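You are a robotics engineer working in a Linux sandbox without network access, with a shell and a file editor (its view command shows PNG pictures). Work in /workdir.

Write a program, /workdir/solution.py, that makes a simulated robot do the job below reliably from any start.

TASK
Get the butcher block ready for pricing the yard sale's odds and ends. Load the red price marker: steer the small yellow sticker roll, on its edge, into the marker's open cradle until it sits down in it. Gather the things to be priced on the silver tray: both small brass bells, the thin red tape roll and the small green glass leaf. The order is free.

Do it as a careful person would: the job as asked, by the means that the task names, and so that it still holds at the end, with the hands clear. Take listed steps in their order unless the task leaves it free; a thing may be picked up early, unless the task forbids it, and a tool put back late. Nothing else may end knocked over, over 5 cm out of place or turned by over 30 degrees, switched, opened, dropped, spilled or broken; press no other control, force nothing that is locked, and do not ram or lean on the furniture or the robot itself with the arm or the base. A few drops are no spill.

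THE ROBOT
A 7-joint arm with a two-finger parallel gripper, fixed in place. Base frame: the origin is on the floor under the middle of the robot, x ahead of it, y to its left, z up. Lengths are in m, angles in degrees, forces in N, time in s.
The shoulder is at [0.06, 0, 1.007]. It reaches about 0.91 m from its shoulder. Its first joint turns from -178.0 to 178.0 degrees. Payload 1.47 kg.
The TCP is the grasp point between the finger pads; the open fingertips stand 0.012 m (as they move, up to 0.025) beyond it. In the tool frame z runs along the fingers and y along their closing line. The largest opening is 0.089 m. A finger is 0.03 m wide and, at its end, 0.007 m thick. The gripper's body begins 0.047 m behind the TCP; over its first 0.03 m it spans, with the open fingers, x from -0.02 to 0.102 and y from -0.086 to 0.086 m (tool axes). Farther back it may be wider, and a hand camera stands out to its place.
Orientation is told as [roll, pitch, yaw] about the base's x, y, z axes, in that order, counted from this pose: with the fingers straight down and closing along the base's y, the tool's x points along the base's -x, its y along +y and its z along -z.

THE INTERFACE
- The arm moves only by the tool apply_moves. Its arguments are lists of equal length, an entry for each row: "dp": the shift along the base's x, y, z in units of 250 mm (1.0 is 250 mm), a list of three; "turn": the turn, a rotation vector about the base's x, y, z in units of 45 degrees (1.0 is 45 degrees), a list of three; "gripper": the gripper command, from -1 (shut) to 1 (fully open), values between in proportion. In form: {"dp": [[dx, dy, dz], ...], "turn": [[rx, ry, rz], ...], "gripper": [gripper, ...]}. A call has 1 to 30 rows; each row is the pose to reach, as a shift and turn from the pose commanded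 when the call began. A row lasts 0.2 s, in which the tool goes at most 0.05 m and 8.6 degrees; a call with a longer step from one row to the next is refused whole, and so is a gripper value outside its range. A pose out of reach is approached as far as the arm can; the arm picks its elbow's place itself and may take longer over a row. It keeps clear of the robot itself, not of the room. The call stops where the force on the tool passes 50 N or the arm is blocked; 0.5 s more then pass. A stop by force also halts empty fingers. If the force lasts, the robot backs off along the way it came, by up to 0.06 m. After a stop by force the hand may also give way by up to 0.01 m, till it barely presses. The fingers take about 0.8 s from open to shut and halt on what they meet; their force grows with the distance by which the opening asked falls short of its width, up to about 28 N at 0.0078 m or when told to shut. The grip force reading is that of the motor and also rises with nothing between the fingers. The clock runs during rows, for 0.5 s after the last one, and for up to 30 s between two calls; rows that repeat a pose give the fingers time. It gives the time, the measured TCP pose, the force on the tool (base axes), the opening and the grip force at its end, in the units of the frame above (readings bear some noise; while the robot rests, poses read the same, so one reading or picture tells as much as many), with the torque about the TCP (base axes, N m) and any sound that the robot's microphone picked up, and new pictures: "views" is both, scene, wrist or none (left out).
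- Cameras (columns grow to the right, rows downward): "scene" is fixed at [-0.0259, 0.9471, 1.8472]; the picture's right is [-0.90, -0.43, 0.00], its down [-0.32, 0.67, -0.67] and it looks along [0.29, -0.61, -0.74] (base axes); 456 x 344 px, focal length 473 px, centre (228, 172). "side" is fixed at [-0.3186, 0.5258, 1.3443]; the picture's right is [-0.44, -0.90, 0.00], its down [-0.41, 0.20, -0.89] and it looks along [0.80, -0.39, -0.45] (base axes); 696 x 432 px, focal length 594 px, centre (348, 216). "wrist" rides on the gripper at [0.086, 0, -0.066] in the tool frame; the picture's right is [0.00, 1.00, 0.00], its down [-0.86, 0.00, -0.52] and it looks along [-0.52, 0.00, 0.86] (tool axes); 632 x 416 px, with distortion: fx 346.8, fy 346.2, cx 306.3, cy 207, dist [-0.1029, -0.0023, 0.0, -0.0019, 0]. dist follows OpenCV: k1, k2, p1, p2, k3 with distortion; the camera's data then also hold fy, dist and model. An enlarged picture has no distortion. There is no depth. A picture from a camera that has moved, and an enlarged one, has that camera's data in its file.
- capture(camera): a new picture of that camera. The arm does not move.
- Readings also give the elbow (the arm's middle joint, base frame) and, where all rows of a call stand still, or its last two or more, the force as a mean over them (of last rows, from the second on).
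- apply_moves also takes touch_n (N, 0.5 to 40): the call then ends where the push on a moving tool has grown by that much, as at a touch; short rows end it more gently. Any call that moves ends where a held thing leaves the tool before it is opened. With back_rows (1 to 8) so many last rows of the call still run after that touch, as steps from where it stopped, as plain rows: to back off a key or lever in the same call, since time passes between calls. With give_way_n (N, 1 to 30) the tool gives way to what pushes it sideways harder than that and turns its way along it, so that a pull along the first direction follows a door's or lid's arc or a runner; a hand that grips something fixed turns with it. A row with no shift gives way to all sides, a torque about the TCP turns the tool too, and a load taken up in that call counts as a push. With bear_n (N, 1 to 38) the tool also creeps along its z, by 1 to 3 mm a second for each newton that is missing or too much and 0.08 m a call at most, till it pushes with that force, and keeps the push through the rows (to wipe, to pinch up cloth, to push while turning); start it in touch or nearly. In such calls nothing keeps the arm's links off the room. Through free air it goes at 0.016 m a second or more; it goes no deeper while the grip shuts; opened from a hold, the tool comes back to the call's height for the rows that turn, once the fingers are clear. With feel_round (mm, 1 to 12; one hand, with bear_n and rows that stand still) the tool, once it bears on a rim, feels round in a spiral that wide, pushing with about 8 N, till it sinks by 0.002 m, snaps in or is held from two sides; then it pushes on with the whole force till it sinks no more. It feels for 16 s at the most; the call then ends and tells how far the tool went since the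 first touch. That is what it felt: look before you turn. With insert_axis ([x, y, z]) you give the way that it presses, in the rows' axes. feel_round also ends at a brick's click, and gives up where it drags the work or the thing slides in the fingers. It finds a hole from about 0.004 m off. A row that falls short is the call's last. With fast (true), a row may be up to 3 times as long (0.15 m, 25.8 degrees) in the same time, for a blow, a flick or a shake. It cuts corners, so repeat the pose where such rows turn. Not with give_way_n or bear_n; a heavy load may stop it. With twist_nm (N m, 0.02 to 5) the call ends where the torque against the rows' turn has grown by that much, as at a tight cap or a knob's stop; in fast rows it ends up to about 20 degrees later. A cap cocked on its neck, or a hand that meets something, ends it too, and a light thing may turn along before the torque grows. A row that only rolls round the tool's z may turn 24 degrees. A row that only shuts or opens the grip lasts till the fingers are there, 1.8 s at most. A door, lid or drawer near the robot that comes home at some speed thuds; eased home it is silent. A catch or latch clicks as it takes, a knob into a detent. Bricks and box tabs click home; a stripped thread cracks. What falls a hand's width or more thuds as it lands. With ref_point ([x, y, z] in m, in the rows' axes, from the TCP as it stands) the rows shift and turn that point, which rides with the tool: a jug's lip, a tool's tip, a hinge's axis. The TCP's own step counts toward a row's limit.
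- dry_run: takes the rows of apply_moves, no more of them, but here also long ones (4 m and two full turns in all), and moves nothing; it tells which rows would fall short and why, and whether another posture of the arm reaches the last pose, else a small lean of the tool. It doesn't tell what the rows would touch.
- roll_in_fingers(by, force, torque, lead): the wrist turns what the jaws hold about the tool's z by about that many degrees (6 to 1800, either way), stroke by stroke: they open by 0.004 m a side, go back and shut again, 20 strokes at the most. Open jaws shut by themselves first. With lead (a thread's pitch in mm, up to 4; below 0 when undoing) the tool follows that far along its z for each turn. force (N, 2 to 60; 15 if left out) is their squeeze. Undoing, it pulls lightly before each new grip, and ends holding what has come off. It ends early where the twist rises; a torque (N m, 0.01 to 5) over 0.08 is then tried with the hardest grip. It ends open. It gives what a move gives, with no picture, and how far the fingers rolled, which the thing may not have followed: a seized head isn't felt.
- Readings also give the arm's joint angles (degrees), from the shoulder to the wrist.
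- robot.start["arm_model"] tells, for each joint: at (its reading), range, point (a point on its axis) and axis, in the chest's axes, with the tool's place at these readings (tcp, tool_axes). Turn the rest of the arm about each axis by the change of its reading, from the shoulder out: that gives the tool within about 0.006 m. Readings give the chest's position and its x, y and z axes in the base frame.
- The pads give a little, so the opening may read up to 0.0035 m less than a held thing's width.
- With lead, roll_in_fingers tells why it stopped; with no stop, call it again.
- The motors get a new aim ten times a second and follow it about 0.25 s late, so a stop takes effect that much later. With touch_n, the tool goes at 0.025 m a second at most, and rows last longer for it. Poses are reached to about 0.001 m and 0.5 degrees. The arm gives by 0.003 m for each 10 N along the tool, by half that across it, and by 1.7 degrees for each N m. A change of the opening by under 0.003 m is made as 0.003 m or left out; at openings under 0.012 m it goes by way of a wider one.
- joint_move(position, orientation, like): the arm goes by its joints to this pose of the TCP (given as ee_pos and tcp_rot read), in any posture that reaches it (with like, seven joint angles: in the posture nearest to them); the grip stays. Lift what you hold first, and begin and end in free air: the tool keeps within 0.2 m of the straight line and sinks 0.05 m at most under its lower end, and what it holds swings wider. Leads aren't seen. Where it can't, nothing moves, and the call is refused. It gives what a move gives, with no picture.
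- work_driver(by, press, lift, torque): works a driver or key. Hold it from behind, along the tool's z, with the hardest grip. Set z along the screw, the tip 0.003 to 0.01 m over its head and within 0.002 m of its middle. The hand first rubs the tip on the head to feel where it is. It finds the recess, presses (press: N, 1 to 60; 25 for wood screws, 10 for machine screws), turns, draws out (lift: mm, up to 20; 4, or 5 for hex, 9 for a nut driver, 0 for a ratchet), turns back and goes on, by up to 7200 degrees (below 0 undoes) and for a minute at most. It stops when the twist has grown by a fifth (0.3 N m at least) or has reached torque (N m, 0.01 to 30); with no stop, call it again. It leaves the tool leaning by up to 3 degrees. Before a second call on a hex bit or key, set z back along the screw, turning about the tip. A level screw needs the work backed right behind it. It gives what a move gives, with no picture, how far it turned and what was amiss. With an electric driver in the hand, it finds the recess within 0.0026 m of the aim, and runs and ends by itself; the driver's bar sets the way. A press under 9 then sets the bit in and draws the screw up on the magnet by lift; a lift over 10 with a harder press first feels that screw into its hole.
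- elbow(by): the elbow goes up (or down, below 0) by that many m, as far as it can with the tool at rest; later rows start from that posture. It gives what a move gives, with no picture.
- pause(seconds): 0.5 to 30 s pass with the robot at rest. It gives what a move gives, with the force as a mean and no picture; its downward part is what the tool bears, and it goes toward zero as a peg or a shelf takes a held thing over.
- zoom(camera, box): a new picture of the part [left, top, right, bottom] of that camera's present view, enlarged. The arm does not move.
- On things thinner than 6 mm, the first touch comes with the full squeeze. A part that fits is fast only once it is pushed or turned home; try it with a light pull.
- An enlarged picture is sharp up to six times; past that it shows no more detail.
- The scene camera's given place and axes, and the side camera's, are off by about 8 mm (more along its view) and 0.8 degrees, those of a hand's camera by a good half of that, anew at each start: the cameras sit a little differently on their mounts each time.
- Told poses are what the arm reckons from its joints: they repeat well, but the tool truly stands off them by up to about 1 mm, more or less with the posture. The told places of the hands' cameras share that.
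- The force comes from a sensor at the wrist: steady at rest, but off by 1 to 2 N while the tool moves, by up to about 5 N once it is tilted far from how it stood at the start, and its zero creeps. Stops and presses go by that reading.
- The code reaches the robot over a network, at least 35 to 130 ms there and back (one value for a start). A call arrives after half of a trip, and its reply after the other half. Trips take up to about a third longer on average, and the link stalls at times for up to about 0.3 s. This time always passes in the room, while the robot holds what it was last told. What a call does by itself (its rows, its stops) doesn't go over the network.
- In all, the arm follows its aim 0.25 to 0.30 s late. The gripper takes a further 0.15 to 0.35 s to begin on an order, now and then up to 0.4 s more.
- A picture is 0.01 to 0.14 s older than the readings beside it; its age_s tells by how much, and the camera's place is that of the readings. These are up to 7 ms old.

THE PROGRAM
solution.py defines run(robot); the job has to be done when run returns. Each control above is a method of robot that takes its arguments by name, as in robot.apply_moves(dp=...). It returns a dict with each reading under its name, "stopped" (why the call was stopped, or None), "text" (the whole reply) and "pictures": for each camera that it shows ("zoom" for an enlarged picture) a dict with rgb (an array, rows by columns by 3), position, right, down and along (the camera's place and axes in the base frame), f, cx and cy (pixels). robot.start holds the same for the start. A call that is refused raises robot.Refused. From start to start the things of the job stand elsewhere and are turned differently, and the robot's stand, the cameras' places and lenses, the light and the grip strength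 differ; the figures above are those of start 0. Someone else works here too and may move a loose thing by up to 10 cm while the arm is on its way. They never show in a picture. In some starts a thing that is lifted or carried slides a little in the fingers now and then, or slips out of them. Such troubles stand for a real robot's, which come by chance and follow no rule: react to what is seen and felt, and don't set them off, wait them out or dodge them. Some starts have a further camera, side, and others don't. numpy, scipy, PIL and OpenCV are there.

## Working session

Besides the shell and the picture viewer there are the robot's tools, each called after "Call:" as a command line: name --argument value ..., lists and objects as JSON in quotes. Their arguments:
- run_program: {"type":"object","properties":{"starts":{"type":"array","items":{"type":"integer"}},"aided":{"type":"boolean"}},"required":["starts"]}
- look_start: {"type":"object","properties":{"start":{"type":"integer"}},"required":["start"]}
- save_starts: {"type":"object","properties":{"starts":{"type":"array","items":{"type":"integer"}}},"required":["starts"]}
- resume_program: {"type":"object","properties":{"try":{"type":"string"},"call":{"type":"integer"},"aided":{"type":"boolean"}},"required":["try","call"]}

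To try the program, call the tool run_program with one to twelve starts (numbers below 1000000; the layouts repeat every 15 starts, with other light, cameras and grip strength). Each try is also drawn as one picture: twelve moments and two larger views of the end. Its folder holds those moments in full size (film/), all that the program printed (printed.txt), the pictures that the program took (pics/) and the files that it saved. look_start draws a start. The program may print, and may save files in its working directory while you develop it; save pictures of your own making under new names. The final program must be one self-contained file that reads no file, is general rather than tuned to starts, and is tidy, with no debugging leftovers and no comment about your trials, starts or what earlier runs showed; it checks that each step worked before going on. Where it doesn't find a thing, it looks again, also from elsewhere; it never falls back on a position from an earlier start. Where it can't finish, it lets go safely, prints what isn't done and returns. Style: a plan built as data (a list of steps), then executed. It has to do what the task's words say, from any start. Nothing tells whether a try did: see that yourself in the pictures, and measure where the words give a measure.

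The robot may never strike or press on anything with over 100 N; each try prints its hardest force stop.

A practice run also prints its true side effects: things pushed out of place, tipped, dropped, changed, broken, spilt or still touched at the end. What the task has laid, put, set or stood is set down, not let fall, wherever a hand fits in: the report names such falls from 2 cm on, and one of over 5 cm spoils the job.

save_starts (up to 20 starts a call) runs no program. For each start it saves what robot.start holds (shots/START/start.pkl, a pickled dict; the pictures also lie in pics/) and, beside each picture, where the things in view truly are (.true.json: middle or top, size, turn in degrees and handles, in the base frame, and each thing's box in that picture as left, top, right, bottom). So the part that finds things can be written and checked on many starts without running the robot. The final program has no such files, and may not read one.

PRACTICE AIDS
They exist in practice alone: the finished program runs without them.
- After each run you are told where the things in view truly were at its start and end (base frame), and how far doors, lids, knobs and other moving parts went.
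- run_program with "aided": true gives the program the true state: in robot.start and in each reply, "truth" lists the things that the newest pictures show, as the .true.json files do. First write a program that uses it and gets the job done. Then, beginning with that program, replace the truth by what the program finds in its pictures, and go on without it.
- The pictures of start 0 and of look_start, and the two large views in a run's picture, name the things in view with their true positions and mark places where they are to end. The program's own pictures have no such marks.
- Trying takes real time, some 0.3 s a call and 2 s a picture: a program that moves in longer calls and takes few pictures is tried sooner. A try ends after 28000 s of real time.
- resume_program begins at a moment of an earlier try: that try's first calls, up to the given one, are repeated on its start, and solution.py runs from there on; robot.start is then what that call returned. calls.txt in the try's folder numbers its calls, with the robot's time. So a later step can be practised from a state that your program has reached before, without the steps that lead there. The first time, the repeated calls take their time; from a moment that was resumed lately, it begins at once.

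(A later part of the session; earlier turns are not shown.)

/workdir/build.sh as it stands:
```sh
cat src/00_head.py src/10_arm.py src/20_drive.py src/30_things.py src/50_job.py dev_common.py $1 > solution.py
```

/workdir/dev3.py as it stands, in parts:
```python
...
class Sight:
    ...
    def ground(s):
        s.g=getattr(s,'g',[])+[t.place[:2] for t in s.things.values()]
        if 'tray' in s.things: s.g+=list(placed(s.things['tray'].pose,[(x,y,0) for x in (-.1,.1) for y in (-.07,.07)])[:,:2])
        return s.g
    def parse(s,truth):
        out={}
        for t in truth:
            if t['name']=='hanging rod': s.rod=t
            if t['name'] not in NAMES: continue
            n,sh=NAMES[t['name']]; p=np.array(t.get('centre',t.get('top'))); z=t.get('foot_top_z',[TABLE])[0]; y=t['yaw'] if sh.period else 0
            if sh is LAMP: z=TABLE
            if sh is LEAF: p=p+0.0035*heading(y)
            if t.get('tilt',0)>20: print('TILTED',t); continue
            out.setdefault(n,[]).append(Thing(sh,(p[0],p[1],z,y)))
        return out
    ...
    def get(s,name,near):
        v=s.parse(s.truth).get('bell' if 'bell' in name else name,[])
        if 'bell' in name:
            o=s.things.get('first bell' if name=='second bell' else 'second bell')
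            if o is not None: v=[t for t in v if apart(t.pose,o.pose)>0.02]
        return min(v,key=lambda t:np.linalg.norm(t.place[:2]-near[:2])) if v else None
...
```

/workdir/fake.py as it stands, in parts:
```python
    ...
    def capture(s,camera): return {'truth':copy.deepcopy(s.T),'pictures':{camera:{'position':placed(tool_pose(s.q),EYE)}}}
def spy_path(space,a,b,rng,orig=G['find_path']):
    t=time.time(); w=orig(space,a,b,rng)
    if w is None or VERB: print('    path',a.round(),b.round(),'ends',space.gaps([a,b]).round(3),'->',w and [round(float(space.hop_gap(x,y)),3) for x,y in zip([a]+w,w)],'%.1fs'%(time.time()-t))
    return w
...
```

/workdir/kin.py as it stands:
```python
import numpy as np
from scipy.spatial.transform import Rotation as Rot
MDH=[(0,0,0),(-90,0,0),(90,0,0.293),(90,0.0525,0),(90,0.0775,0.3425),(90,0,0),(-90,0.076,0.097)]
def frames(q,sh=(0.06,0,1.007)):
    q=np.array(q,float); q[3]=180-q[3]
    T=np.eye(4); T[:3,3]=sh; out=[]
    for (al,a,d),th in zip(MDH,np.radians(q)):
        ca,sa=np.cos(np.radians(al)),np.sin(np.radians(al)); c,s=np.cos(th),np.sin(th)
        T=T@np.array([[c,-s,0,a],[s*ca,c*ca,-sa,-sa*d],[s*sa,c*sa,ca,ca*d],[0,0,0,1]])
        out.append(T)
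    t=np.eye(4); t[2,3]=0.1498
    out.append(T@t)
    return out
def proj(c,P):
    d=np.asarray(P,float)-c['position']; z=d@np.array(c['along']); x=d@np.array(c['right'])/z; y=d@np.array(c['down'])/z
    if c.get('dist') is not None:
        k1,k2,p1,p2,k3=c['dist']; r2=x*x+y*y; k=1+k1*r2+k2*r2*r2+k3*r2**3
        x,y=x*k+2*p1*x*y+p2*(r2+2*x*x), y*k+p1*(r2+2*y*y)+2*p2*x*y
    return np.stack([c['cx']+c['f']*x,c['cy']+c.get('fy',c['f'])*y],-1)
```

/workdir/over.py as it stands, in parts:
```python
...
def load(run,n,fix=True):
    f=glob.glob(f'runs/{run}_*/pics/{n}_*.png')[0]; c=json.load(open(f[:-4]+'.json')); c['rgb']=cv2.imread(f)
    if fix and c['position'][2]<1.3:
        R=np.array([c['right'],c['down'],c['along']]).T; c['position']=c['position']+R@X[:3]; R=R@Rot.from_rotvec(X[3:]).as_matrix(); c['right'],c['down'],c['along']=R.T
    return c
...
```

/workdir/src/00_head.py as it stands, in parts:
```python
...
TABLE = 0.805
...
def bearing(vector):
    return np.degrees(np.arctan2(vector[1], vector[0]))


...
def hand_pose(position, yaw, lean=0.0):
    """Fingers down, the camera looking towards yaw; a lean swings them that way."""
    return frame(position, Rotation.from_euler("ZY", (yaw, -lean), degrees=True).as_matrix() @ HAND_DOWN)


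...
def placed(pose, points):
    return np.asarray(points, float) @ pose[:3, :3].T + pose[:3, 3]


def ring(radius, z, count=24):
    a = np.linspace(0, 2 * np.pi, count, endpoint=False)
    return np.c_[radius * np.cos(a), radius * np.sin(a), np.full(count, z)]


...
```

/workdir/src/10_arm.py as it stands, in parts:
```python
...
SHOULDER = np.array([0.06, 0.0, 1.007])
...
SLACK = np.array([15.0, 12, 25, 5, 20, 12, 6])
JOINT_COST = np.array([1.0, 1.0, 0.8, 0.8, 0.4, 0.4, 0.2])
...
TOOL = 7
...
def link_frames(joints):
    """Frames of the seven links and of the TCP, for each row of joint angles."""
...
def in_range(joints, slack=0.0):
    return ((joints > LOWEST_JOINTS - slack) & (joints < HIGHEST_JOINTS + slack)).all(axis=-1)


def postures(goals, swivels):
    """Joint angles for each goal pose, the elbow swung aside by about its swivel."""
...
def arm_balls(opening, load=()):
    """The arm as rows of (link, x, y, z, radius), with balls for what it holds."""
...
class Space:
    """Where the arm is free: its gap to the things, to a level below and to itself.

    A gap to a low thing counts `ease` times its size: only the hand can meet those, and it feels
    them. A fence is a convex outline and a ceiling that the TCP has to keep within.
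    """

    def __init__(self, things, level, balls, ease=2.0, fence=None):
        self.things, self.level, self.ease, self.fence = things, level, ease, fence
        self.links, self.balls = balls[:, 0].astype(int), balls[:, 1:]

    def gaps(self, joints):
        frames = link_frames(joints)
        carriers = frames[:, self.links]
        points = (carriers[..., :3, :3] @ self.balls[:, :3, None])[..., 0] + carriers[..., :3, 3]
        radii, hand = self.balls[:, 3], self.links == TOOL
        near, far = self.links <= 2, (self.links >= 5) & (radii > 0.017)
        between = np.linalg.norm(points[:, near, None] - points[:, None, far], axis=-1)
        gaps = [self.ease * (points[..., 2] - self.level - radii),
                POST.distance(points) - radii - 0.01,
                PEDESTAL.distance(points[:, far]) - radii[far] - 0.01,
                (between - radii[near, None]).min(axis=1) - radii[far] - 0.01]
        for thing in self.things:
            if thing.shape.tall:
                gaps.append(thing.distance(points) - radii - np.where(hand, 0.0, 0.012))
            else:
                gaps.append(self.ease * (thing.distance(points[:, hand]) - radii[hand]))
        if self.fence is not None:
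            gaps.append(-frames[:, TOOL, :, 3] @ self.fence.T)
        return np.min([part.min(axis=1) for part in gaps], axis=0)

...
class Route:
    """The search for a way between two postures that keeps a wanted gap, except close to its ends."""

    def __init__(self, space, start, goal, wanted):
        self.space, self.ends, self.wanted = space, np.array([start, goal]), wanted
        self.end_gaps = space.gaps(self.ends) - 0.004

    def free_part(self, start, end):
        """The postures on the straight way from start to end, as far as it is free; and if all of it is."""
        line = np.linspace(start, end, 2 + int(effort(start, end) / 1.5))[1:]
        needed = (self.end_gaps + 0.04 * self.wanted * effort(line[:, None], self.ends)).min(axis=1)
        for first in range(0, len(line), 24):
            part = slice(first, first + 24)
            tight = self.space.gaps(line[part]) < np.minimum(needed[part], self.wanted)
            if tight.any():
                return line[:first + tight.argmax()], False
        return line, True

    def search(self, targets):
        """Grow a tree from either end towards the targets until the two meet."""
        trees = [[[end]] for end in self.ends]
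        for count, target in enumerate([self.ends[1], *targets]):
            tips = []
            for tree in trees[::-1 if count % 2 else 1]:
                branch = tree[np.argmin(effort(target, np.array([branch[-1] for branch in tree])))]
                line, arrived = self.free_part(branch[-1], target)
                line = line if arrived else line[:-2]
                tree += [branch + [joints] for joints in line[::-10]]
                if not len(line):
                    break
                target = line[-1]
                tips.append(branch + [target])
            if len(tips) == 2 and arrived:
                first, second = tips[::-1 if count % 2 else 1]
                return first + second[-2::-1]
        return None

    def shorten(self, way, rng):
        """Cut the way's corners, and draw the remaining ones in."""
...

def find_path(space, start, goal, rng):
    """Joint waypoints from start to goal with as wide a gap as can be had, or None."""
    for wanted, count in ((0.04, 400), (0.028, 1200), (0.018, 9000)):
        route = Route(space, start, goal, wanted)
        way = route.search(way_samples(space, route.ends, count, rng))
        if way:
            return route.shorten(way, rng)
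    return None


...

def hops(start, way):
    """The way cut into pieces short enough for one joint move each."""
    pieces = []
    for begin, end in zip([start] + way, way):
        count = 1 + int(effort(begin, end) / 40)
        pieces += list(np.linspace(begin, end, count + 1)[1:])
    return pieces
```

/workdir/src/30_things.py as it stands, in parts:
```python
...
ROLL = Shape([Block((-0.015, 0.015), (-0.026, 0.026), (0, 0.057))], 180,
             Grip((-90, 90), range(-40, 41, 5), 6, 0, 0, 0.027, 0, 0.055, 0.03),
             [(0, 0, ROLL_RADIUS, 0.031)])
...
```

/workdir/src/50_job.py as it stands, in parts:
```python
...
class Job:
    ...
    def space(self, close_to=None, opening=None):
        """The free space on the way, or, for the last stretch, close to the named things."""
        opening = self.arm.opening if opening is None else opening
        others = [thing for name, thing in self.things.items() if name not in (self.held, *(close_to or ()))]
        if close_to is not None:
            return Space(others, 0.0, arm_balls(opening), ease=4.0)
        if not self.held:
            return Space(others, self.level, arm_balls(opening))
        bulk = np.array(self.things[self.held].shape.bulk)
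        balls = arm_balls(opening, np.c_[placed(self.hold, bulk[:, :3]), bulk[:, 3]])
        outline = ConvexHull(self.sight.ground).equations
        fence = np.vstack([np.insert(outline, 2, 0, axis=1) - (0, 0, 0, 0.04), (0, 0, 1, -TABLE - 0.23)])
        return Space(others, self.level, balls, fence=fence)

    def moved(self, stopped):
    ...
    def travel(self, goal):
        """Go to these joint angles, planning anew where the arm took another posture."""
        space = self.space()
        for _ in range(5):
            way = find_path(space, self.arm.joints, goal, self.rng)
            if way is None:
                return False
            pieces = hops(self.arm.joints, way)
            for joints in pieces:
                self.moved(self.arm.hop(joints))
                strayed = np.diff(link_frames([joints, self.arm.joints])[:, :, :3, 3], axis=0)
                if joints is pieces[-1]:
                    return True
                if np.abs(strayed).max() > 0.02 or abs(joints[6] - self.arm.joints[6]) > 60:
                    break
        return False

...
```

```bash
cd /workdir; ls runs/009_start18; for s in 17 24 29 18; do echo == $s; grep -v TILTED runs/009_start$s/printed.txt | cut -c1-200; done; sed -n 118,152p runs/009_start18/spy.txt | cut -c1-260
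```

```text
calls.txt
film
film.png
log.pkl
pics
printed.txt
solution.py
spy.txt
== 17
STEP sticker roll cpu 17
LOST sticker roll [0.2804 0.1791 0.8542]
sticker roll: the sticker roll is not seen in its place
sticker roll: the sticker roll is nowhere to be seen
sticker roll: the sticker roll is nowhere to be seen
sticker roll: the sticker roll is nowhere to be seen
NOT DONE sticker roll
STEP first bell cpu 31
DONE first bell
STEP second bell cpu 46
DONE second bell
STEP red tape roll cpu 58
DONE red tape roll
STEP glass leaf cpu 69
DONE glass leaf
real time 1348
== 24
STEP sticker roll cpu 7
MOVED sticker roll [0.2803 0.2293 0.8542 0.0121] [0.279 0.228 0.847 0.   ]
sticker roll: the sticker roll is not seen in its place
LOST sticker roll [0.28   0.2294 0.8475]
sticker roll: the sticker roll is not seen in its place
sticker roll: the sticker roll is nowhere to be seen
sticker roll: the sticker roll is nowhere to be seen
NOT DONE sticker roll
STEP first bell cpu 24
DONE first bell
STEP second bell cpu 39
DONE second bell
STEP red tape roll cpu 46
DONE red tape roll
STEP glass leaf cpu 51
DONE glass leaf
real time 1288
== 29
STEP sticker roll cpu 9
MOVED sticker roll [ 0.3303  0.2289  0.854  -0.0122] [0.332 0.228 0.847 0.   ]
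sticker roll: the sticker roll is not seen in its place
LOST sticker roll [0.3307 0.2293 0.8468]
sticker roll: the sticker roll is not seen in its place
sticker roll: the sticker roll is nowhere to be seen
sticker roll: the sticker roll is nowhere to be seen
NOT DONE sticker roll
STEP first bell cpu 21
DONE first bell
STEP second bell cpu 26
DONE second bell
STEP red tape roll cpu 35
DONE red tape roll
STEP glass leaf cpu 41
DONE glass leaf
real time 1178
== 18
STEP sticker roll cpu 8
MOVED sticker roll [0.3303 0.2791 0.86   0.1939] [0.33  0.277 0.847 0.   ]
sticker roll: the sticker roll is not seen in its place
LOST sticker roll [0.3299 0.2794 0.8472]
sticker roll: the sticker roll is not seen in its place
sticker roll: the sticker roll is nowhere to be seen
sticker roll: the sticker roll is nowhere to be seen
NOT DONE sticker roll
STEP first bell cpu 27
MOVED first bell [0.4399 0.535  0.8162 0.    ] [0.439 0.534 0.81  0.   ]
DONE first bell
STEP second bell cpu 31
second bell: the second bell met something 10 mm over its place
second bell: the second bell met something 9 mm over its place
second bell: the second bell met something 9 mm over its place
#149 stopped in row 2: the held thing left the tool; the commanded pose is now the measured one
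LOST second bell [0.3989 0.5242 0.8354]
second bell: the second bell is no longer in the fingers
NOT DONE second bell
STEP red tape roll cpu 39
DONE red tape roll
STEP glass leaf cpu 45
DONE glass leaf
real time 1407
   #146 joint t257.4 [0.398, 0.5234, 0.9023] [-0.3, -9.9, -145.2] F [0.0, 0.1, 0.0] w 0.0235 28.1 [30, 52, 48, 64, -30, 86, 37] dev 1.0  
   #148 apply t259.2 [0.398, 0.5237, 0.8776] [-0.3, -9.8, -145.2] F [0.5, -0.4, -0.2] w 0.0235 27.9 [29, 52, 47, 66, -31, 83, 37]   
   #149 apply t260.2 [0.3979, 0.524, 0.8628] [-0.4, -9.9, -145.1] F [-0.2, 0.1, 2.2] w 0.0 22.3 [29, 53, 47, 68, -31, 81, 37]  stopped in row 2: the held thing left the tool; the commanded pose is now the measured one stopped in row 2: the held thing left the 
   #151 apply t262.0 [0.398, 0.5238, 0.8628] [-0.4, -9.8, -145.1] F [0.1, 0.0, 0.4] w 0.0361 0.0 [29, 53, 47, 68, -31, 81, 37]   mean force: [0.08, -0.13, 0.59]
   #152 joint t266.6 [0.3631, 0.4973, 0.8787] [-7.5, -8.8, -147.8] F [0.7, -0.2, 0.3] w 0.0361 0.1 [22, 38, 42, 90, -15, 66, 34] dev 1.6  
   #153 joint t267.9 [0.3515, 0.4371, 0.8678] [-11.9, -8.1, -159.3] F [0.6, 0.3, 0.6] w 0.0361 0.0 [14, 22, 40, 112, 0, 51, 32] dev 0.4  
   #154 joint t269.8 [0.4226, 0.3201, 0.8964] [-14.2, 9.1, -133.3] F [0.3, -0.1, 0.3] w 0.0361 0.1 [3, 5, 33, 127, 19, 44, -25] dev 0.2  
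   #155 joint t271.8 [0.4662, 0.1789, 0.9272] [4.7, 24.0, -106.5] F [0.4, 0.2, -0.2] w 0.0361 0.0 [-6, -13, 24, 142, 38, 38, -82] dev 2.4  
   #156 joint t274.2 [0.4241, 0.0243, 0.9915] [-0.1, 0.1, -135.0] F [0.3, -0.2, 0.0] w 0.0361 0.0 [-14, -22, 16, 134, 6, 68, -47] dev 1.8  
   #158 apply t276.4 [0.4236, 0.0239, 0.9558] [-0.1, 0.1, -135.0] F [0.1, 0.0, 0.4] w 0.0361 0.1 [-14, -20, 16, 138, 6, 61, -47]   
   #159 apply t278.3 [0.4236, 0.024, 0.928] [-0.1, 0.1, -135.0] F [0.3, -0.1, 0.3] w 0.0361 0.0 [-14, -18, 16, 142, 6, 56, -46]   
   #160 apply t281.1 [0.4239, 0.0243, 0.9162] [-0.1, 0.1, -135.1] F [0.5, -0.2, 0.6] w 0.0361 0.0 [-13, -17, 16, 143, 6, 54, -46]   
   #161 apply t282.6 [0.424, 0.0243, 0.9163] [-0.1, 0.2, -135.1] F [0.6, -0.1, 0.7] w 0.016 28.4 [-13, -17, 16, 143, 6, 54, -46]   mean force: [0.51, -0.15, 0.68]
   #162 apply t284.3 [0.4239, 0.0241, 0.9762] [-0.1, 0.2, -135.1] F [0.4, -0.5, 0.1] w 0.016 28.3 [-13, -22, 15, 136, 6, 65, -47]   
   #163 joint t288.2 [0.4292, 0.0668, 0.9522] [2.0, 3.4, -164.4] F [0.3, -0.2, -0.2] w 0.016 27.4 [-10, -21, 19, 140, 6, 56, -10] dev 0.8  
   #164 joint t290.1 [0.4068, 0.201, 0.9394] [-1.8, 10.7, 162.8] F [0.5, 0.2, -0.1] w 0.016 28.3 [0, -20, 32, 142, 5, 47, 45] dev 0.8  
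   #165 joint t291.5 [0.3829, 0.3254, 0.9141] [2.6, 5.2, 176.0] F [0.6, -0.5, -0.3] w 0.016 28.2 [3, 1, 45, 126, -8, 53, 56] dev 2.5  
   #166 joint t293.0 [0.337, 0.4451, 0.9023] [-0.1, 0.2, -174.9] F [0.4, 0.0, 0.0] w 0.016 28.0 [9, 23, 55, 110, -22, 58, 68] dev 2.8  
   #168 apply t294.8 [0.337, 0.4446, 0.8767] [-0.1, 0.2, -175.0] F [0.4, 0.1, 0.3] w 0.016 28.0 [10, 25, 53, 112, -24, 55, 70]   
   #169 apply t297.4 [0.3369, 0.4448, 0.8495] [-0.1, 0.2, -175.0] F [0.5, 0.0, -0.1] w 0.016 27.6 [12, 27, 51, 113, -27, 52, 72]   
   #170 apply t300.6 [0.3369, 0.4453, 0.8372] [-0.2, 0.1, -175.0] F [0.5, -0.7, 1.3] w 0.016 28.1 [13, 29, 49, 113, -28, 50, 72]  stopped in row 13: the force on the tool changed by as much as was asked; the commanded pose now lies on the row's line, as far al
   #171 apply t302.1 [0.3369, 0.4453, 0.8372] [-0.2, 0.1, -175.0] F [0.5, -0.5, 0.6] w 0.0319 0.1 [13, 29, 49, 113, -28, 50, 72]   mean force: [0.52, -0.55, 0.77]
   #172 apply t303.9 [0.3374, 0.4448, 0.903] [-0.2, 0.1, -175.0] F [0.2, -0.1, 0.3] w 0.0319 0.0 [10, 22, 54, 110, -21, 58, 68]   
   #174 apply t305.7 [0.3374, 0.4448, 0.9028] [-0.2, 0.1, -175.0] F [0.3, 0.0, 0.5] w 0.0641 0.0 [10, 22, 54, 110, -21, 58, 68]   mean force: [0.22, -0.04, 0.37]
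   #175 joint t310.0 [0.3862, 0.3762, 0.9096] [-4.5, -0.9, 137.1] F [1.0, 0.1, 0.6] w 0.0641 0.1 [3, 8, 47, 121, -7, 49, 97] dev 5.4  
   #176 joint t311.6 [0.4353, 0.2886, 0.9153] [-8.6, -6.9, 87.6] F [0.7, 0.0, 0.1] w 0.0641 0.1 [-2, -4, 40, 132, 3, 39, 128] dev 11.9  
   #177 joint t313.3 [0.4267, 0.0179, 0.9335] [15.4, 5.9, 72.0] F [0.5, -0.2, 0.0] w 0.0641 0.1 [-33, -5, 35, 125, 3, 75, 109] dev 5.0  
   #178 joint t315.4 [0.5348, 0.0161, 0.9563] [11.5, 1.1, 62.9] F [0.6, -0.3, 0.1] w 0.0641 0.0 [-31, 12, 34, 105, -2, 76, 120] dev 1.3  
   #179 joint t316.7 [0.6324, -0.0083, 0.9456] [9.7, -2.0, 50.7] F [0.4, -0.4, 0.2] w 0.0641 0.1 [-26, 29, 29, 84, -6, 76, 132] dev 3.3  
   #180 joint t318.0 [0.6999, -0.0145, 0.9308] [5.5, -2.0, 40.1] F [0.4, -0.2, 0.5] w 0.0641 0.0 [-18, 40, 24, 68, -10, 76, 143] dev 3.2  
   #181 joint t319.4 [0.7541, -0.014, 0.9054] [0.1, -2.0, 29.8] F [0.8, 0.1, 0.1] w 0.0641 0.1 [-10, 52, 18, 52, -13, 76, 154] dev 4.0  
   #183 apply t321.7 [0.7655, -0.0137, 0.8691] [0.1, -2.1, 29.8] F [0.7, -0.3, 0.3] w 0.0641 0.0 [-9, 57, 17, 50, -13, 74, 154]   
   #184 apply t323.5 [0.7736, -0.0135, 0.8417] [0.1, -2.1, 29.8] F [0.9, 0.1, 0.7] w 0.0641 0.1 [-8, 61, 16, 46, -14, 73, 154]   
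   #185 apply t326.4 [0.7765, -0.0131, 0.8306] [0.2, -2.0, 29.8] F [0.5, -0.1, 1.0] w 0.0641 0.1 [-8, 63, 16, 44, -13, 72, 153]  stopped in row 12: the force on the tool changed by as much as was asked; the commanded pose now lies on the row's line, as far alo
   #186 apply t328.7 [0.777, -0.0133, 0.8337] [0.3, -2.3, 29.7] F [0.0, 0.3, 4.5] w 0.0479 27.9 [-8, 63, 16, 44, -13, 73, 153]   mean force: [0.34, 0.38, 3.36]
```

View /workdir/runs/009_start18/film.png

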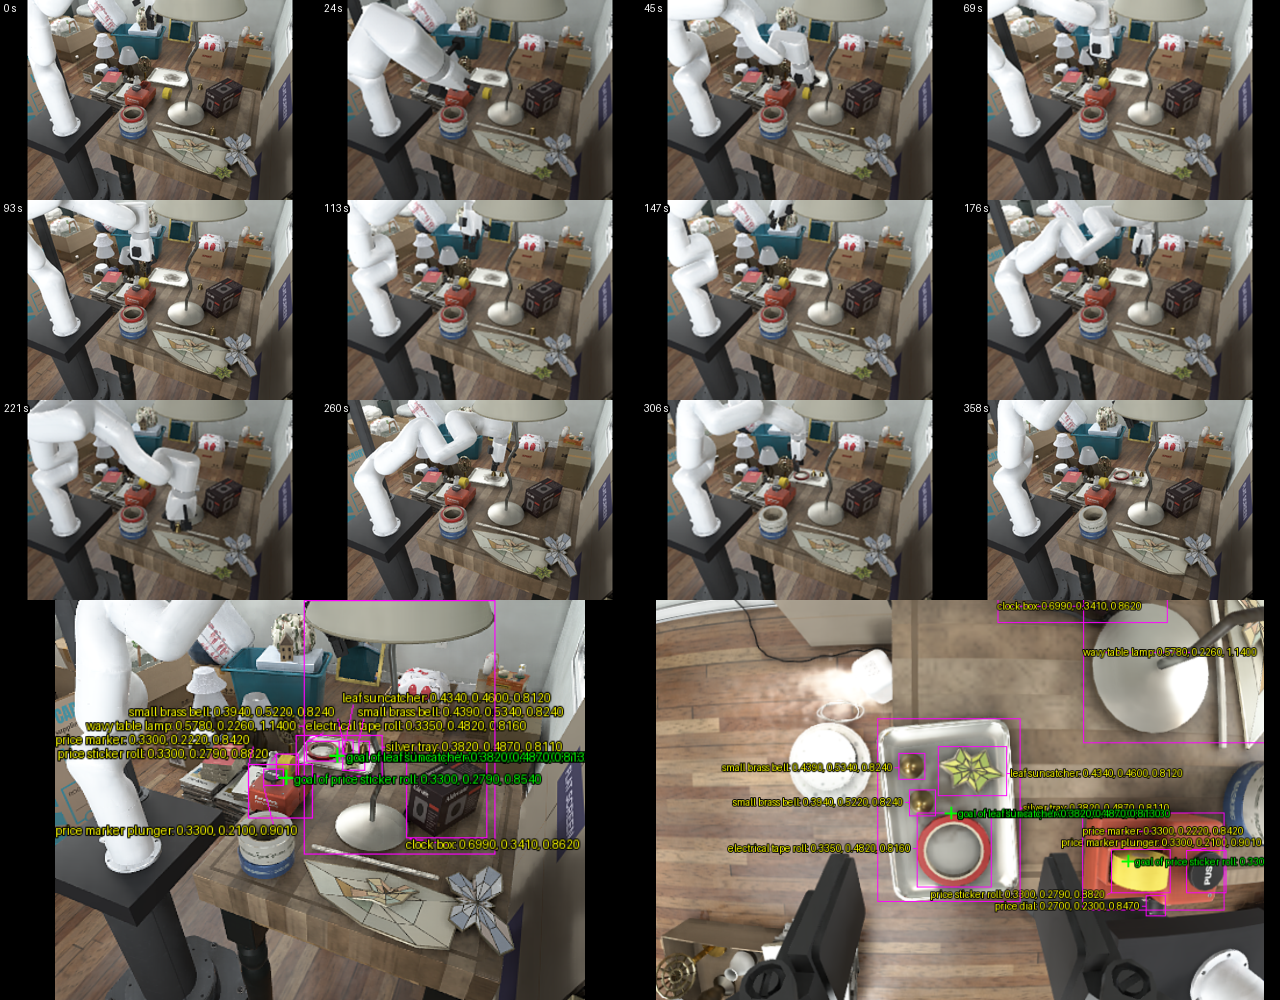

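```bash
cd /workdir && python3 - <<'E'
import pickle,numpy as np
for s in (18,17,24,29):
    L=pickle.load(open(f'runs/009_start{s}/log.pkl','rb'))
    print('==',s); line=''
    for i,(n,k,r) in enumerate(L):
        if 'ee_pos' in r and r['grasp_force']>15:
            line+=' #%d%s t%.0f z%.3f w%.1f%s;'%(i,n[0],r['t'],r['ee_pos'][2],r['opening']*1000,'*' if r['stopped'] else '')
        elif 'ee_pos' in r and line: print(line); line=''
E
```

```text
== 18
 #27a t51 z0.860 w30.0; #28a t53 z0.916 w30.0; #29j t55 z0.941 w30.0; #30j t57 z0.976 w30.0; #32a t59 z0.950 w30.0; #33a t61 z0.921 w30.0; #34a t63 z0.916 w30.0*; #35a t64 z0.916 w30.0*;
 #45a t78 z0.901 w30.0; #46a t80 z0.959 w30.0; #47j t81 z0.974 w30.0; #49a t83 z0.948 w30.0; #50a t85 z0.920 w30.0; #51a t90 z0.902 w30.0*;
 #94a t172 z0.832 w29.7; #95a t174 z0.889 w27.7; #96j t176 z0.903 w27.7; #98a t178 z0.877 w27.7; #99a t180 z0.849 w26.9; #100a t182 z0.843 w26.9*; #101a t184 z0.843 w26.9*;
 #117a t213 z0.832 w30.0; #118a t215 z0.889 w30.0; #119j t219 z0.886 w30.0; #120j t220 z0.890 w30.0; #121j t223 z0.893 w28.3; #122j t224 z0.936 w26.9; #123j t226 z0.911 w26.9; #124j t227 z0.879 w26.9; #125j t229 z0.902 w26.9; #127a t230 z0.877 w24.9; #128a t232 z0.850 w24.9; #129a t234 z0.847 w24.9*; #130a t235 z0.847 w24.9*; #131a t237 z0.886 w24.9; #132j t238 z0.903 w24.9; #134a t240 z0.877 w24.9; #135a t242 z0.850 w24.9; #136a t244 z0.847 w24.9*; #137a t245 z0.847 w24.9*; #138a t246 z0.886 w24.9; #139j t248 z0.902 w24.9; #141a t250 z0.877 w24.9; #142a t252 z0.850 w24.9; #143a t253 z0.847 w24.9*; #144a t255 z0.847 w24.9*; #145a t256 z0.886 w24.9; #146j t257 z0.902 w23.5; #148a t259 z0.878 w23.5; #149a t260 z0.863 w0.0*;
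 #161a t283 z0.916 w16.0; #162a t284 z0.976 w16.0; #163j t288 z0.952 w16.0; #164j t290 z0.939 w16.0; #165j t292 z0.914 w16.0; #166j t293 z0.902 w16.0; #168a t295 z0.877 w16.0; #169a t297 z0.850 w16.0; #170a t301 z0.837 w16.0*;
 #186a t329 z0.834 w47.9; #187a t330 z0.891 w47.9; #188j t334 z0.899 w47.9; #189j t336 z0.900 w47.9; #190j t337 z0.912 w47.9; #191j t338 z0.912 w47.9; #192j t340 z0.935 w47.9; #193j t341 z0.926 w47.9; #194j t342 z0.899 w47.9; #196a t344 z0.874 w47.9; #197a t346 z0.845 w47.9; #198a t348 z0.836 w47.9*;
== 17
 #29a t58 z0.860 w30.0; #30a t60 z0.918 w30.0; #31j t63 z0.922 w30.0; #32j t64 z0.928 w30.0; #33j t65 z0.963 w30.0; #34j t66 z0.975 w30.0; #36a t68 z0.949 w30.0; #37a t70 z0.921 w30.0; #38a t73 z0.910 w30.0*;
 #92a t161 z0.833 w29.6; #93a t163 z0.889 w29.6; #94j t171 z0.882 w29.6; #95j t172 z0.924 w29.6; #96j t174 z0.890 w29.6; #97j t176 z0.904 w29.6; #99a t178 z0.878 w29.6; #100a t180 z0.850 w29.6; #101a t183 z0.838 w29.6*;
 #118a t213 z0.833 w29.6; #119a t214 z0.890 w29.6; #120j t223 z0.898 w29.6; #121j t225 z0.875 w29.6; #122j t226 z0.897 w29.6; #123j t227 z0.906 w29.6; #124j t228 z0.918 w29.6; #125j t231 z0.921 w29.6; #126j t234 z0.903 w29.6; #128a t235 z0.879 w29.6; #129a t237 z0.850 w29.6; #130a t240 z0.838 w29.6*;
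 #143a t262 z0.917 w16.3; #144a t263 z0.977 w16.3; #145j t271 z0.933 w16.3; #146j t272 z0.923 w16.3; #147j t274 z0.903 w16.3; #149a t276 z0.878 w16.3; #150a t278 z0.850 w16.3; #151a t281 z0.838 w16.3*;
 #166a t313 z0.834 w48.1; #167a t315 z0.890 w48.1; #168j t320 z0.886 w48.1; #169j t322 z0.865 w48.1; #170j t323 z0.888 w48.1; #171j t324 z0.907 w48.1; #172j t325 z0.889 w48.1; #173j t327 z0.899 w48.1; #174j t328 z0.903 w48.1; #175j t329 z0.903 w48.1; #176j t330 z0.889 w48.1; #177j t332 z0.899 w48.1; #179a t334 z0.874 w48.1; #180a t335 z0.846 w48.1; #181a t338 z0.834 w48.1*;
== 24
 #31a t51 z0.860 w30.0; #32a t53 z0.916 w30.0; #33j t54 z0.931 w30.0; #34j t55 z0.924 w30.0; #35j t57 z0.976 w30.0; #37a t58 z0.950 w30.0; #38a t60 z0.922 w30.0; #39a t63 z0.911 w30.0*;
 #49a t77 z0.901 w30.0; #50a t79 z0.959 w30.0; #51j t80 z0.973 w30.0; #53a t82 z0.948 w30.0; #54a t83 z0.920 w30.0; #55a t88 z0.901 w30.0*;
 #99a t159 z0.834 w30.4; #100a t160 z0.887 w30.4; #101j t169 z0.905 w30.4; #103a t170 z0.879 w30.4; #104a t172 z0.851 w30.4; #105a t175 z0.839 w30.4*;
 #123a t204 z0.832 w30.0; #124a t206 z0.890 w30.0; #125j t210 z0.888 w30.0; #126j t211 z0.897 w30.0; #127j t212 z0.898 w30.0; #128j t214 z0.889 w30.0; #129j t215 z0.907 w30.0; #130j t216 z0.937 w30.0; #131j t217 z0.939 w30.0; #132j t218 z0.903 w30.0; #134a t220 z0.877 w30.0; #135a t222 z0.849 w30.0; #136a t225 z0.837 w30.0*;
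 #151a t248 z0.917 w16.4; #152a t250 z0.977 w16.4; #153j t254 z0.952 w16.4; #154j t255 z0.953 w16.8; #155j t256 z0.940 w16.8; #156j t258 z0.902 w16.4; #158a t259 z0.878 w16.4; #159a t261 z0.850 w16.8; #160a t264 z0.838 w16.8*;
 #176a t293 z0.833 w48.0; #177a t295 z0.890 w48.0; #178j t304 z0.928 w48.0; #179j t305 z0.934 w48.0; #180j t306 z0.934 w48.0; #181j t308 z0.926 w48.0; #182j t309 z0.922 w48.0; #183j t310 z0.906 w48.0; #184j t312 z0.882 w48.0; #185j t313 z0.898 w48.0; #187a t314 z0.873 w48.0; #188a t316 z0.845 w48.0; #189a t319 z0.834 w48.0*;
== 29
 #29a t51 z0.860 w30.0; #30a t52 z0.917 w30.0; #31j t54 z0.949 w30.0; #32j t56 z0.976 w30.0; #34a t57 z0.950 w30.0; #35a t59 z0.922 w30.0; #36a t62 z0.910 w30.0*;
 #46a t76 z0.901 w30.0; #47a t77 z0.960 w30.0; #48j t78 z0.973 w30.0; #50a t80 z0.948 w30.0; #51a t82 z0.920 w30.0; #52a t86 z0.901 w30.0*;
 #92a t142 z0.833 w30.8; #93a t145 z0.880 w30.8; #94j t149 z0.883 w30.8; #95j t150 z0.879 w30.8; #96j t152 z0.892 w30.8; #97j t153 z0.915 w30.8; #98j t154 z0.903 w30.8; #100a t156 z0.878 w30.8; #101a t158 z0.850 w30.8; #102a t161 z0.839 w30.8*;
 #118a t185 z0.832 w30.0; #119a t187 z0.889 w30.0; #120j t193 z0.884 w30.0; #121j t194 z0.905 w30.0; #122j t195 z0.906 w30.0; #123j t196 z0.922 w30.0; #124j t198 z0.930 w30.0; #125j t199 z0.913 w30.0; #126j t201 z0.884 w30.0; #127j t202 z0.902 w30.0; #129a t204 z0.876 w30.0; #130a t205 z0.848 w30.0; #131a t208 z0.837 w30.0*;
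 #144a t228 z0.916 w16.0; #145a t230 z0.977 w16.0; #146j t234 z0.932 w16.0; #147j t236 z0.921 w16.0; #148j t238 z0.893 w16.0; #149j t239 z0.902 w16.0; #151a t241 z0.876 w16.0; #152a t242 z0.849 w16.0; #153a t246 z0.837 w16.0*;
 #167a t270 z0.833 w47.9; #168a t272 z0.889 w47.9; #169j t275 z0.909 w47.9; #170j t276 z0.922 w47.9; #171j t278 z0.925 w47.9; #172j t280 z0.923 w47.9; #173j t281 z0.897 w47.9; #174j t282 z0.898 w47.9; #176a t284 z0.873 w47.9; #177a t286 z0.845 w47.9; #178a t289 z0.834 w47.9*;
```

```bash
cd /workdir && cat mont.py over.py ba.py | head -150; ls runs/009_start18/pics | head -80 | tr '\n' ' '
```

```text
import sys,cv2,glob,numpy as np
run=glob.glob(f'runs/{sys.argv[1]}_*')[0]; cols=int(sys.argv[2]); W=int(sys.argv[3]); H=W*416//632
ims=[]
for n in sys.argv[4:]:
    f=sorted(glob.glob(f'{run}/pics/{n}*.png'))[-1]; im=cv2.imread(f); k=min(W/im.shape[1],H/im.shape[0]); im=cv2.resize(im,None,fx=k,fy=k,interpolation=cv2.INTER_AREA)
    o=np.zeros((H,W,3),np.uint8); o[:im.shape[0],:im.shape[1]]=im[:H,:W]; cv2.putText(o,n,(4,18),0,0.6,(0,255,255),2); ims.append(o)
while len(ims)%cols: ims.append(np.zeros_like(ims[0]))
cv2.imwrite('v/a.png',np.vstack([np.hstack(ims[j:j+cols]) for j in range(0,len(ims),cols)]))
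import pickle,numpy as np,cv2,sys,json,glob,os
from scipy.spatial.transform import Rotation as Rot
from kin import proj
X=pickle.load(open('handeye0.pkl','rb'))
def load(run,n,fix=True):
    f=glob.glob(f'runs/{run}_*/pics/{n}_*.png')[0]; c=json.load(open(f[:-4]+'.json')); c['rgb']=cv2.imread(f)
    if fix and c['position'][2]<1.3:
        R=np.array([c['right'],c['down'],c['along']]).T; c['position']=c['position']+R@X[:3]; R=R@Rot.from_rotvec(X[3:]).as_matrix(); c['right'],c['down'],c['along']=R.T
    return c
def box(x0,x1,y0,y1,z0,z1):
    r=lambda z:[(x0,y0,z),(x1,y0,z),(x1,y1,z),(x0,y1,z),(x0,y0,z)]
    return [r(z0),r(z1)]+[[a,b] for a,b in zip(r(z0)[:4],r(z1)[:4])]
def circ(x,y,z,r): a=np.linspace(0,2*np.pi,40); return [np.c_[x+r*np.cos(a),y+r*np.sin(a),z+0*a]]
def draw(c,lines,k=1,gain=1.2):
    im=cv2.resize(np.clip(c['rgb']*gain,0,255).astype(np.uint8),None,fx=k,fy=k,interpolation=cv2.INTER_CUBIC)
    for l in lines:
        l=np.array(l,float); l=np.concatenate([np.linspace(a,b,6) for a,b in zip(l,l[1:])])
        cv2.polylines(im,[np.round((proj(c,l)*k-0.5)*16).astype(np.int32)],False,(255,255,0),1,cv2.LINE_AA,4)
    return im
def crop(c,im,p,k,w=420,h=330):
    u,v=(proj(c,p)*k).astype(int); im=cv2.copyMakeBorder(im,h,h,w,w,0); return im[v+h-h//2:v+h+h//2,u+w-w//2:u+w+w//2]
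def grid(ims,cols):
    while len(ims)%cols: ims.append(0*ims[0])
    cv2.imwrite('v/a.png',np.vstack([np.hstack(ims[j:j+cols]) for j in range(0,len(ims),cols)]))
if __name__=='__main__':
    L=box(.23,.33,.08,.264,.805,.85)+box(.23,.33,.08,.196,.85,.88)+box(.26,.30,.196,.262,.85,.872)+box(.263,.297,.199,.259,.872,.872)+circ(.28,.16,.905,.018)
    ims=[]
    for n,k,p in [('032',2,(.28,.22,.86)),('033',1,(.28,.24,.86)),('042',2,(.28,.2,.86)),('019',2,(.29,.21,.86)),('051',1.5,(.28,.15,.86)),('000',2,(.3,.19,.86))]:
        c=load('005',n) if n!='000' else load('005','027'); ims.append(crop(c,draw(c,L,k),np.array(p),k,600,440))
    grid(ims,2)
import pickle,numpy as np,cv2,sys,itertools
from scipy.spatial.transform import Rotation as Rot
from scipy.optimize import least_squares
np.set_printoptions(precision=4,suppress=True,linewidth=170)
def wrist_views(log):
    return [r['pictures']['wrist'] for n,k,r in log if r.get('pictures') and 'wrist' in r['pictures']]
def ba(V,verbose=True,maxpairs=150):
    sift=cv2.SIFT_create(1500,contrastThreshold=0.02); F=[]
    for c in V:
        kp,d=sift.detectAndCompute(cv2.cvtColor(c['rgb'],cv2.COLOR_RGB2GRAY),None)
        K=np.array([[c['f'],0,c['cx']-0.5],[0,c['fy'],c['cy']-0.5],[0,0,1]])
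        x=cv2.undistortPoints(np.array([k.pt for k in kp])[:,None]-0.25,K,np.array(c['dist']))[:,0]
        F.append((np.c_[x,np.ones(len(x))],d))
    R=[np.array([c['right'],c['down'],c['along']]).T for c in V]; P=[np.array(c['position']) for c in V]
    M=[]
    for i,j in itertools.combinations(range(len(V)),2):
        if np.linalg.norm(P[i]-P[j])<0.03: continue
        m=[a for a,b in cv2.BFMatcher().knnMatch(F[i][1],F[j][1],k=2) if a.distance<0.75*b.distance]
        if len(m)<8: continue
        a=F[i][0][[k.queryIdx for k in m]]; b=F[j][0][[k.trainIdx for k in m]]; ok=np.linalg.norm(a-b,axis=1)>0.02
        M.append((i,j,a[ok],b[ok]))
    def res(x,M):
        D=Rot.from_rotvec(x[3:]).as_matrix(); out=[]
        for i,j,a,b in M:
            A=a@(R[i]@D).T; B=b@(R[j]@D).T; t=P[j]+R[j]@x[:3]-P[i]-R[i]@x[:3]
            na=np.cross(t,A); nb=np.cross(t,B)
            out.append(347*(na*B).sum(1)/np.sqrt((na**2).sum(1)+(nb**2).sum(1)))
        return out
    M=[(i,j,a[abs(r)<12],b[abs(r)<12]) for (i,j,a,b),r in zip(M,res(np.zeros(6),M)) if (abs(r)<12).sum()>8]
    x=np.zeros(6)
    for sc in (3,1,0.5):
        s=least_squares(lambda x:np.concatenate(res(x,M)),x,loss='cauchy',f_scale=sc,x_scale=0.001); x=s.x
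    if verbose: print(len(V),'views',len(M),'pairs',len(s.fun),'median',np.median(abs(s.fun)),'shift mm',x[:3]*1000,'turn deg',np.degrees(x[3:]))
    return x
if __name__=='__main__':
    allv=[]
    for run in ['002','003','004','005']:
        V=wrist_views(pickle.load(open(f'runs/{run}_start0/log.pkl','rb'))) if run=='005' else None
        if V is None:
            L=pickle.load(open(f'runs/{run}_start0/log.pkl','rb'))
            V=[]
            for e in L:
                r=e[-1] if isinstance(e,(tuple,list)) else e
                if isinstance(r,dict) and r.get('pictures') and 'wrist' in r['pictures']: V.append(r['pictures']['wrist'])
        print(run,len(V)); allv+=V
        if len(V)>3: ba(V)
    x=ba(allv); pickle.dump(x,open('handeye0.pkl','wb'))
000_scene.json 000_scene.png 000_side.json 000_side.png 000_wrist.json 000_wrist.png 005_wrist.json 005_wrist.png 010_wrist.json 010_wrist.png 017_wrist.json 017_wrist.png 022_wrist.json 022_wrist.png 029_wrist.json 029_wrist.png 040_wrist.json 040_wrist.png 048_wrist.json 048_wrist.png 052_wrist.json 052_wrist.png 061_wrist.json 061_wrist.png 068_wrist.json 068_wrist.png 069_scene.json 069_scene.png 074_wrist.json 074_wrist.png 076_wrist.json 076_wrist.png 080_wrist.json 080_wrist.png 084_wrist.json 084_wrist.png 088_wrist.json 088_wrist.png 093_wrist.json 093_wrist.png 095_wrist.json 095_wrist.png 099_wrist.json 099_wrist.png 103_wrist.json 103_wrist.png 106_wrist.json 106_wrist.png 112_wrist.json 112_wrist.png 121_wrist.json 121_wrist.png 129_wrist.json 129_wrist.png 139_wrist.json 139_wrist.png 154_wrist.json 154_wrist.png 162_wrist.json 162_wrist.png 170_wrist.json 170_wrist.png 177_wrist.json 177_wrist.png 181_scene.json 181_scene.png 189_wrist.json 189_wrist.png 200_wrist.json 200_wrist.png 206_wrist.json 206_wrist.png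 216_wrist.json 216_wrist.png 231_wrist.json 231_wrist.png 237_wrist.json 237_wrist.png 241_wrist.json 241_wrist.png 
```

```bash
cd /workdir && python3 - <<'E'
s=open('src/10_arm.py').read()
s=s.replace('''    A gap to a low thing counts `ease` times its size: only the hand can meet those, and it feels
    them. A fence is a convex outline and a ceiling that the TCP has to keep within.
    """

    def __init__(self, things, level, balls, ease=2.0, fence=None):
        self.things, self.level, self.ease, self.fence = things, level, ease, fence
''','''    A gap to a low thing counts `ease` times its size: only the hand can meet those, and it feels them.
    """

    def __init__(self, things, level, balls, ease=2.0):
        self.things, self.level, self.ease = things, level, ease
''')
s=s.replace('''    def gaps(self, joints):
        frames''','''    def gaps(self, joints, fence=None):
        """The least gap for each row of joint angles; none where the TCP is beyond a plane of the fence."""
        frames''')
s=s.replace('''        if self.fence is not None:
            gaps.append(-frames[:, TOOL, :, 3] @ self.fence.T)
''','''        if fence is not None:
            gaps.append(-np.sign(frames[:, TOOL, :, 3] @ fence.T))
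''')
s=s.replace('''    def __init__(self, space, start, goal, wanted):
        self.space, self.ends, self.wanted = space, np.array([start, goal]), wanted
''','''    def __init__(self, space, start, goal, wanted, fence):
        self.space, self.ends, self.wanted, self.fence = space, np.array([start, goal]), wanted, fence
''')
s=s.replace("tight = self.space.gaps(line[part]) <","tight = self.space.gaps(line[part], self.fence) <")
a=s.index("def find_path"); b=s.index("def hops")
s=s[:a]+'''def find_path(space, start, goal, rng, ground=None):
    """Joint waypoints from start to goal with as wide a gap as can be had, or None.

    With points on the ground given, the TCP stays low and between them where it can.
    """
    fence = None
    if ground is not None:
        tools = link_frames([start, goal])[:, TOOL, :3, 3]
        outline = ConvexHull(np.vstack([ground, tools[:, :2]])).equations - (0, 0, 0.015)
        fence = np.vstack([np.insert(outline, 2, 0, axis=1), (0, 0, 1, -max(TABLE + 0.17, *tools[:, 2]) - 0.02)])
    for wanted, count, bounds in ((0.04, 400, fence), (0.028, 1000, fence), (0.018, 2500, fence), (0.018, 4000, None)):
        route = Route(space, start, goal, wanted, bounds)
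        way = route.search(route.samples(count, rng))
        if way:
            return route.shorten(way, rng)
    return None


'''+s[b:]
s=s.replace('''    def search(self, targets):''','''    def samples(self, count, rng):
        """Free postures to try: most with the fingers down and drawn in between the ends, some near an end."""
        def between(values, margin):
            return rng.uniform(min(values) - margin, max(values) + margin, count)

        tools = link_frames(self.ends)[:, TOOL, :3, 3]
        outs = (tools - SHOULDER)[:, :2]
        reaches = 0.2 + rng.random(count) ** 1.3 * (np.linalg.norm(outs, axis=1).max() - 0.16)
        heights = rng.uniform(self.space.level + 0.04, max(TABLE + 0.19, tools[:, 2].max() + 0.04), count)
        goals = [hand_pose(SHOULDER * (1, 1, 0) + (reach, 0, height), 180, lean)
                 for reach, height, lean in zip(reaches, heights, rng.normal(-8, 14, count))]
        joints, reached = postures(goals, between([0, *-self.ends[:, 2]], 25))
        joints = np.tile(joints, (3, 1, 1))
        joints[..., 0] += [between(bearing(outs.T), 15) for _ in joints]
        joints[..., 6] = [between(self.ends[:, 6], 30) for _ in joints]
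        near = self.ends[rng.integers(2, size=count // 2)] + rng.normal(size=(count // 2, 7)) * 8 / JOINT_COST
        joints = rng.permutation(np.vstack([*joints[:, reached], near]))
        return joints[in_range(joints, SLACK) & (self.space.gaps(joints, self.fence) > self.wanted)][:count // 2]

    def search(self, targets):''')
open('src/10_arm.py','w').write(s)
s=open('src/50_job.py').read()
s=s.replace('''        balls = arm_balls(opening, np.c_[placed(self.hold, bulk[:, :3]), bulk[:, 3]])
        outline = ConvexHull(self.sight.ground).equations
        fence = np.vstack([np.insert(outline, 2, 0, axis=1) - (0, 0, 0, 0.04), (0, 0, 1, -TABLE - 0.23)])
        return Space(others, self.level, balls, fence=fence)
''','''        return Space(others, self.level, arm_balls(opening, np.c_[placed(self.hold, bulk[:, :3]), bulk[:, 3]]))
''')
s=s.replace("way = find_path(space, self.arm.joints, goal, self.rng)","way = find_path(space, self.arm.joints, goal, self.rng, self.sight.ground if self.held else None)")
open('src/50_job.py','w').write(s)
s=open('dev3.py').read()
s=s.replace("""        if 'tray' in s.things:""","""        for n,pts in (('price marker',[(x,y,0) for x in (-.05,.05) for y in (-.149,.035)]),('tape stack',ring(.058,0,8))):
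            if n in s.things: s.g+=list(placed(s.things[n].pose,pts)[:,:2])
        if 'tray' in s.things:""")
s=s.replace("            if t.get('tilt',0)>20: print('TILTED',t); continue\n","            if sh is ROLL: z=p[2]-0.0285\n            elif t.get('tilt',0)>20: print('TILTED',t); continue\n")
open('dev3.py','w').write(s)
s=open('fake.py').read()
s=s.replace("def spy_path(space,a,b,rng,orig","def spy_path(space,a,b,rng,ground,orig").replace("orig(space,a,b,rng)","orig(space,a,b,rng,ground)")
open('fake.py','w').write(s)
E
python3 - <<'E'
import numpy as np
from scipy.spatial.transform import Rotation
R=Rotation.from_euler("ZY",(180,-20),degrees=True).as_matrix()@np.diag([-1.,1,-1]); print(R[:,2], R[:,0])
E
sh build.sh dev3.py; OMP_NUM_THREADS=1 V=1 timeout 550 python3 fake.py 6 2>&1 | cut -c1-220 | head -50
```

```text
[-3.42020143e-01  4.18853874e-17 -9.39692621e-01] [ 9.39692621e-01 -1.15079156e-16 -3.42020143e-01]
== start 6
    path [-48. -22.  -2. 116.  -1.  86. 130.] [-53.  13.   0.  86.  41.  79. -90.] ends [0.036 0.05 ] -> [0.036, 0.05] 0.3s
    path [-53.  13.   0.  86.  41.  79. -90.] [ -75.   -5.   -3.  102.   28.  112. -134.] ends [0.053 0.091] -> [0.043] 0.3s
    path [ -75.   -5.   -3.  102.   28.  112. -134.] [-18. -15.  55. 106. -21. 105. 122.] ends [0.091 0.04 ] -> [0.049, 0.024, 0.019, 0.034] 7.0s
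    path [-18. -15.  55. 106. -21. 105. 122.] [ 37.  24. -24.  72. -30.  86.  92.] ends [0.04  0.039] -> [0.04, 0.039] 1.3s
STEP sticker roll cpu 11
    path [ 37.  24. -24.  72. -30.  86.  92.] [  1. -13.   0. 147.  -2.  20.   3.] ends [0.039 0.042] -> [0.039, 0.028, 0.029] 1.4s
    grasp price sticker roll yaw -180 lean 25 [  1.   3.   0. 145.  -3.   8.   4.]
    path [  1. -10.   0. 147.  -2.  18.   3.] [ -6. -17.  22. 144.  -5.  23.  21.] ends [0.048 0.046] -> [0.043] 0.3s
DONE sticker roll
STEP first bell cpu 13
    path [ -6. -17.  23. 144.  -5.  23.  21.] [-53.  59.  49.  57. -37.  65. -14.] ends [0.046 0.04 ] -> [0.02, 0.026, 0.021, 0.022, 0.02, 0.021] 18.0s
    grasp small brass bell yaw -180 lean 15 [-44.  72.  45.  41. -39.  64. -17.]
    path [-51.  61.  48.  55. -38.  64. -14.] [ 29.  57. -48.  58.  20.  76.  83.] ends [0.044 0.009] -> [0.037, 0.025, 0.019, 0.018, 0.023, 0.02, 0.024, 0.018, 0.019, 0.009] 15.3s
DONE first bell
STEP second bell cpu 47
    path [ 29.  57. -48.  59.  20.  76.  83.] [ 17. -10. -56. 135.   2.  47. 109.] ends [0.009 0.036] -> [0.009, 0.025, 0.018, 0.02, 0.018, 0.02, 0.028] 12.7s
    grasp small brass bell yaw 30 lean 10 [ 19.   8. -57. 137.  27.  37.  91.]
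    path [ 21.  -7. -60. 136.   4.  44. 108.] [  35.   52.  -49.   69.   26.   65. -127.] ends [0.036 0.021] -> [0.022, 0.018, 0.019, 0.018, 0.019, 0.02] 6.2s
DONE second bell
STEP red tape roll cpu 68
    path [  35.   52.  -49.   69.   26.   65. -127.] [  37.  -41.  -16.  147.  -11.   74. -107.] ends [0.021 0.026] -> [0.021, 0.033, 0.026] 1.3s
    grasp electrical tape roll yaw -45 lean 0 [  36.  -38.  -19.  157.  -13.   60. -107.]
    path [  37.  -41.  -17.  149.  -11.   71. -107.] [ 43.  44. -49.  79.  34.  72. 112.] ends [0.031 0.038] -> [0.031, 0.029, 0.032] 1.7s
DONE red tape roll
STEP glass leaf cpu 71
    path [ 43.  44. -49.  79.  34.  72. 112.] [-20. -18. -40. 142. -15.  53.  10.] ends [0.038 0.064] -> [0.021, 0.023, 0.018, 0.018, 0.035] 8.2s
    grasp leaf suncatcher yaw 120 lean 0 [-17.  -7. -45. 148.  -8.  37.   4.]
glass leaf: there is no free way to the place
glass leaf: there is no free way to the place
glass leaf: there is no free way to the place
glass leaf: there is no free way to the place
NOT DONE glass leaf
robot time 203 calls 121 least lamp gap 0.009 cpu 82
```

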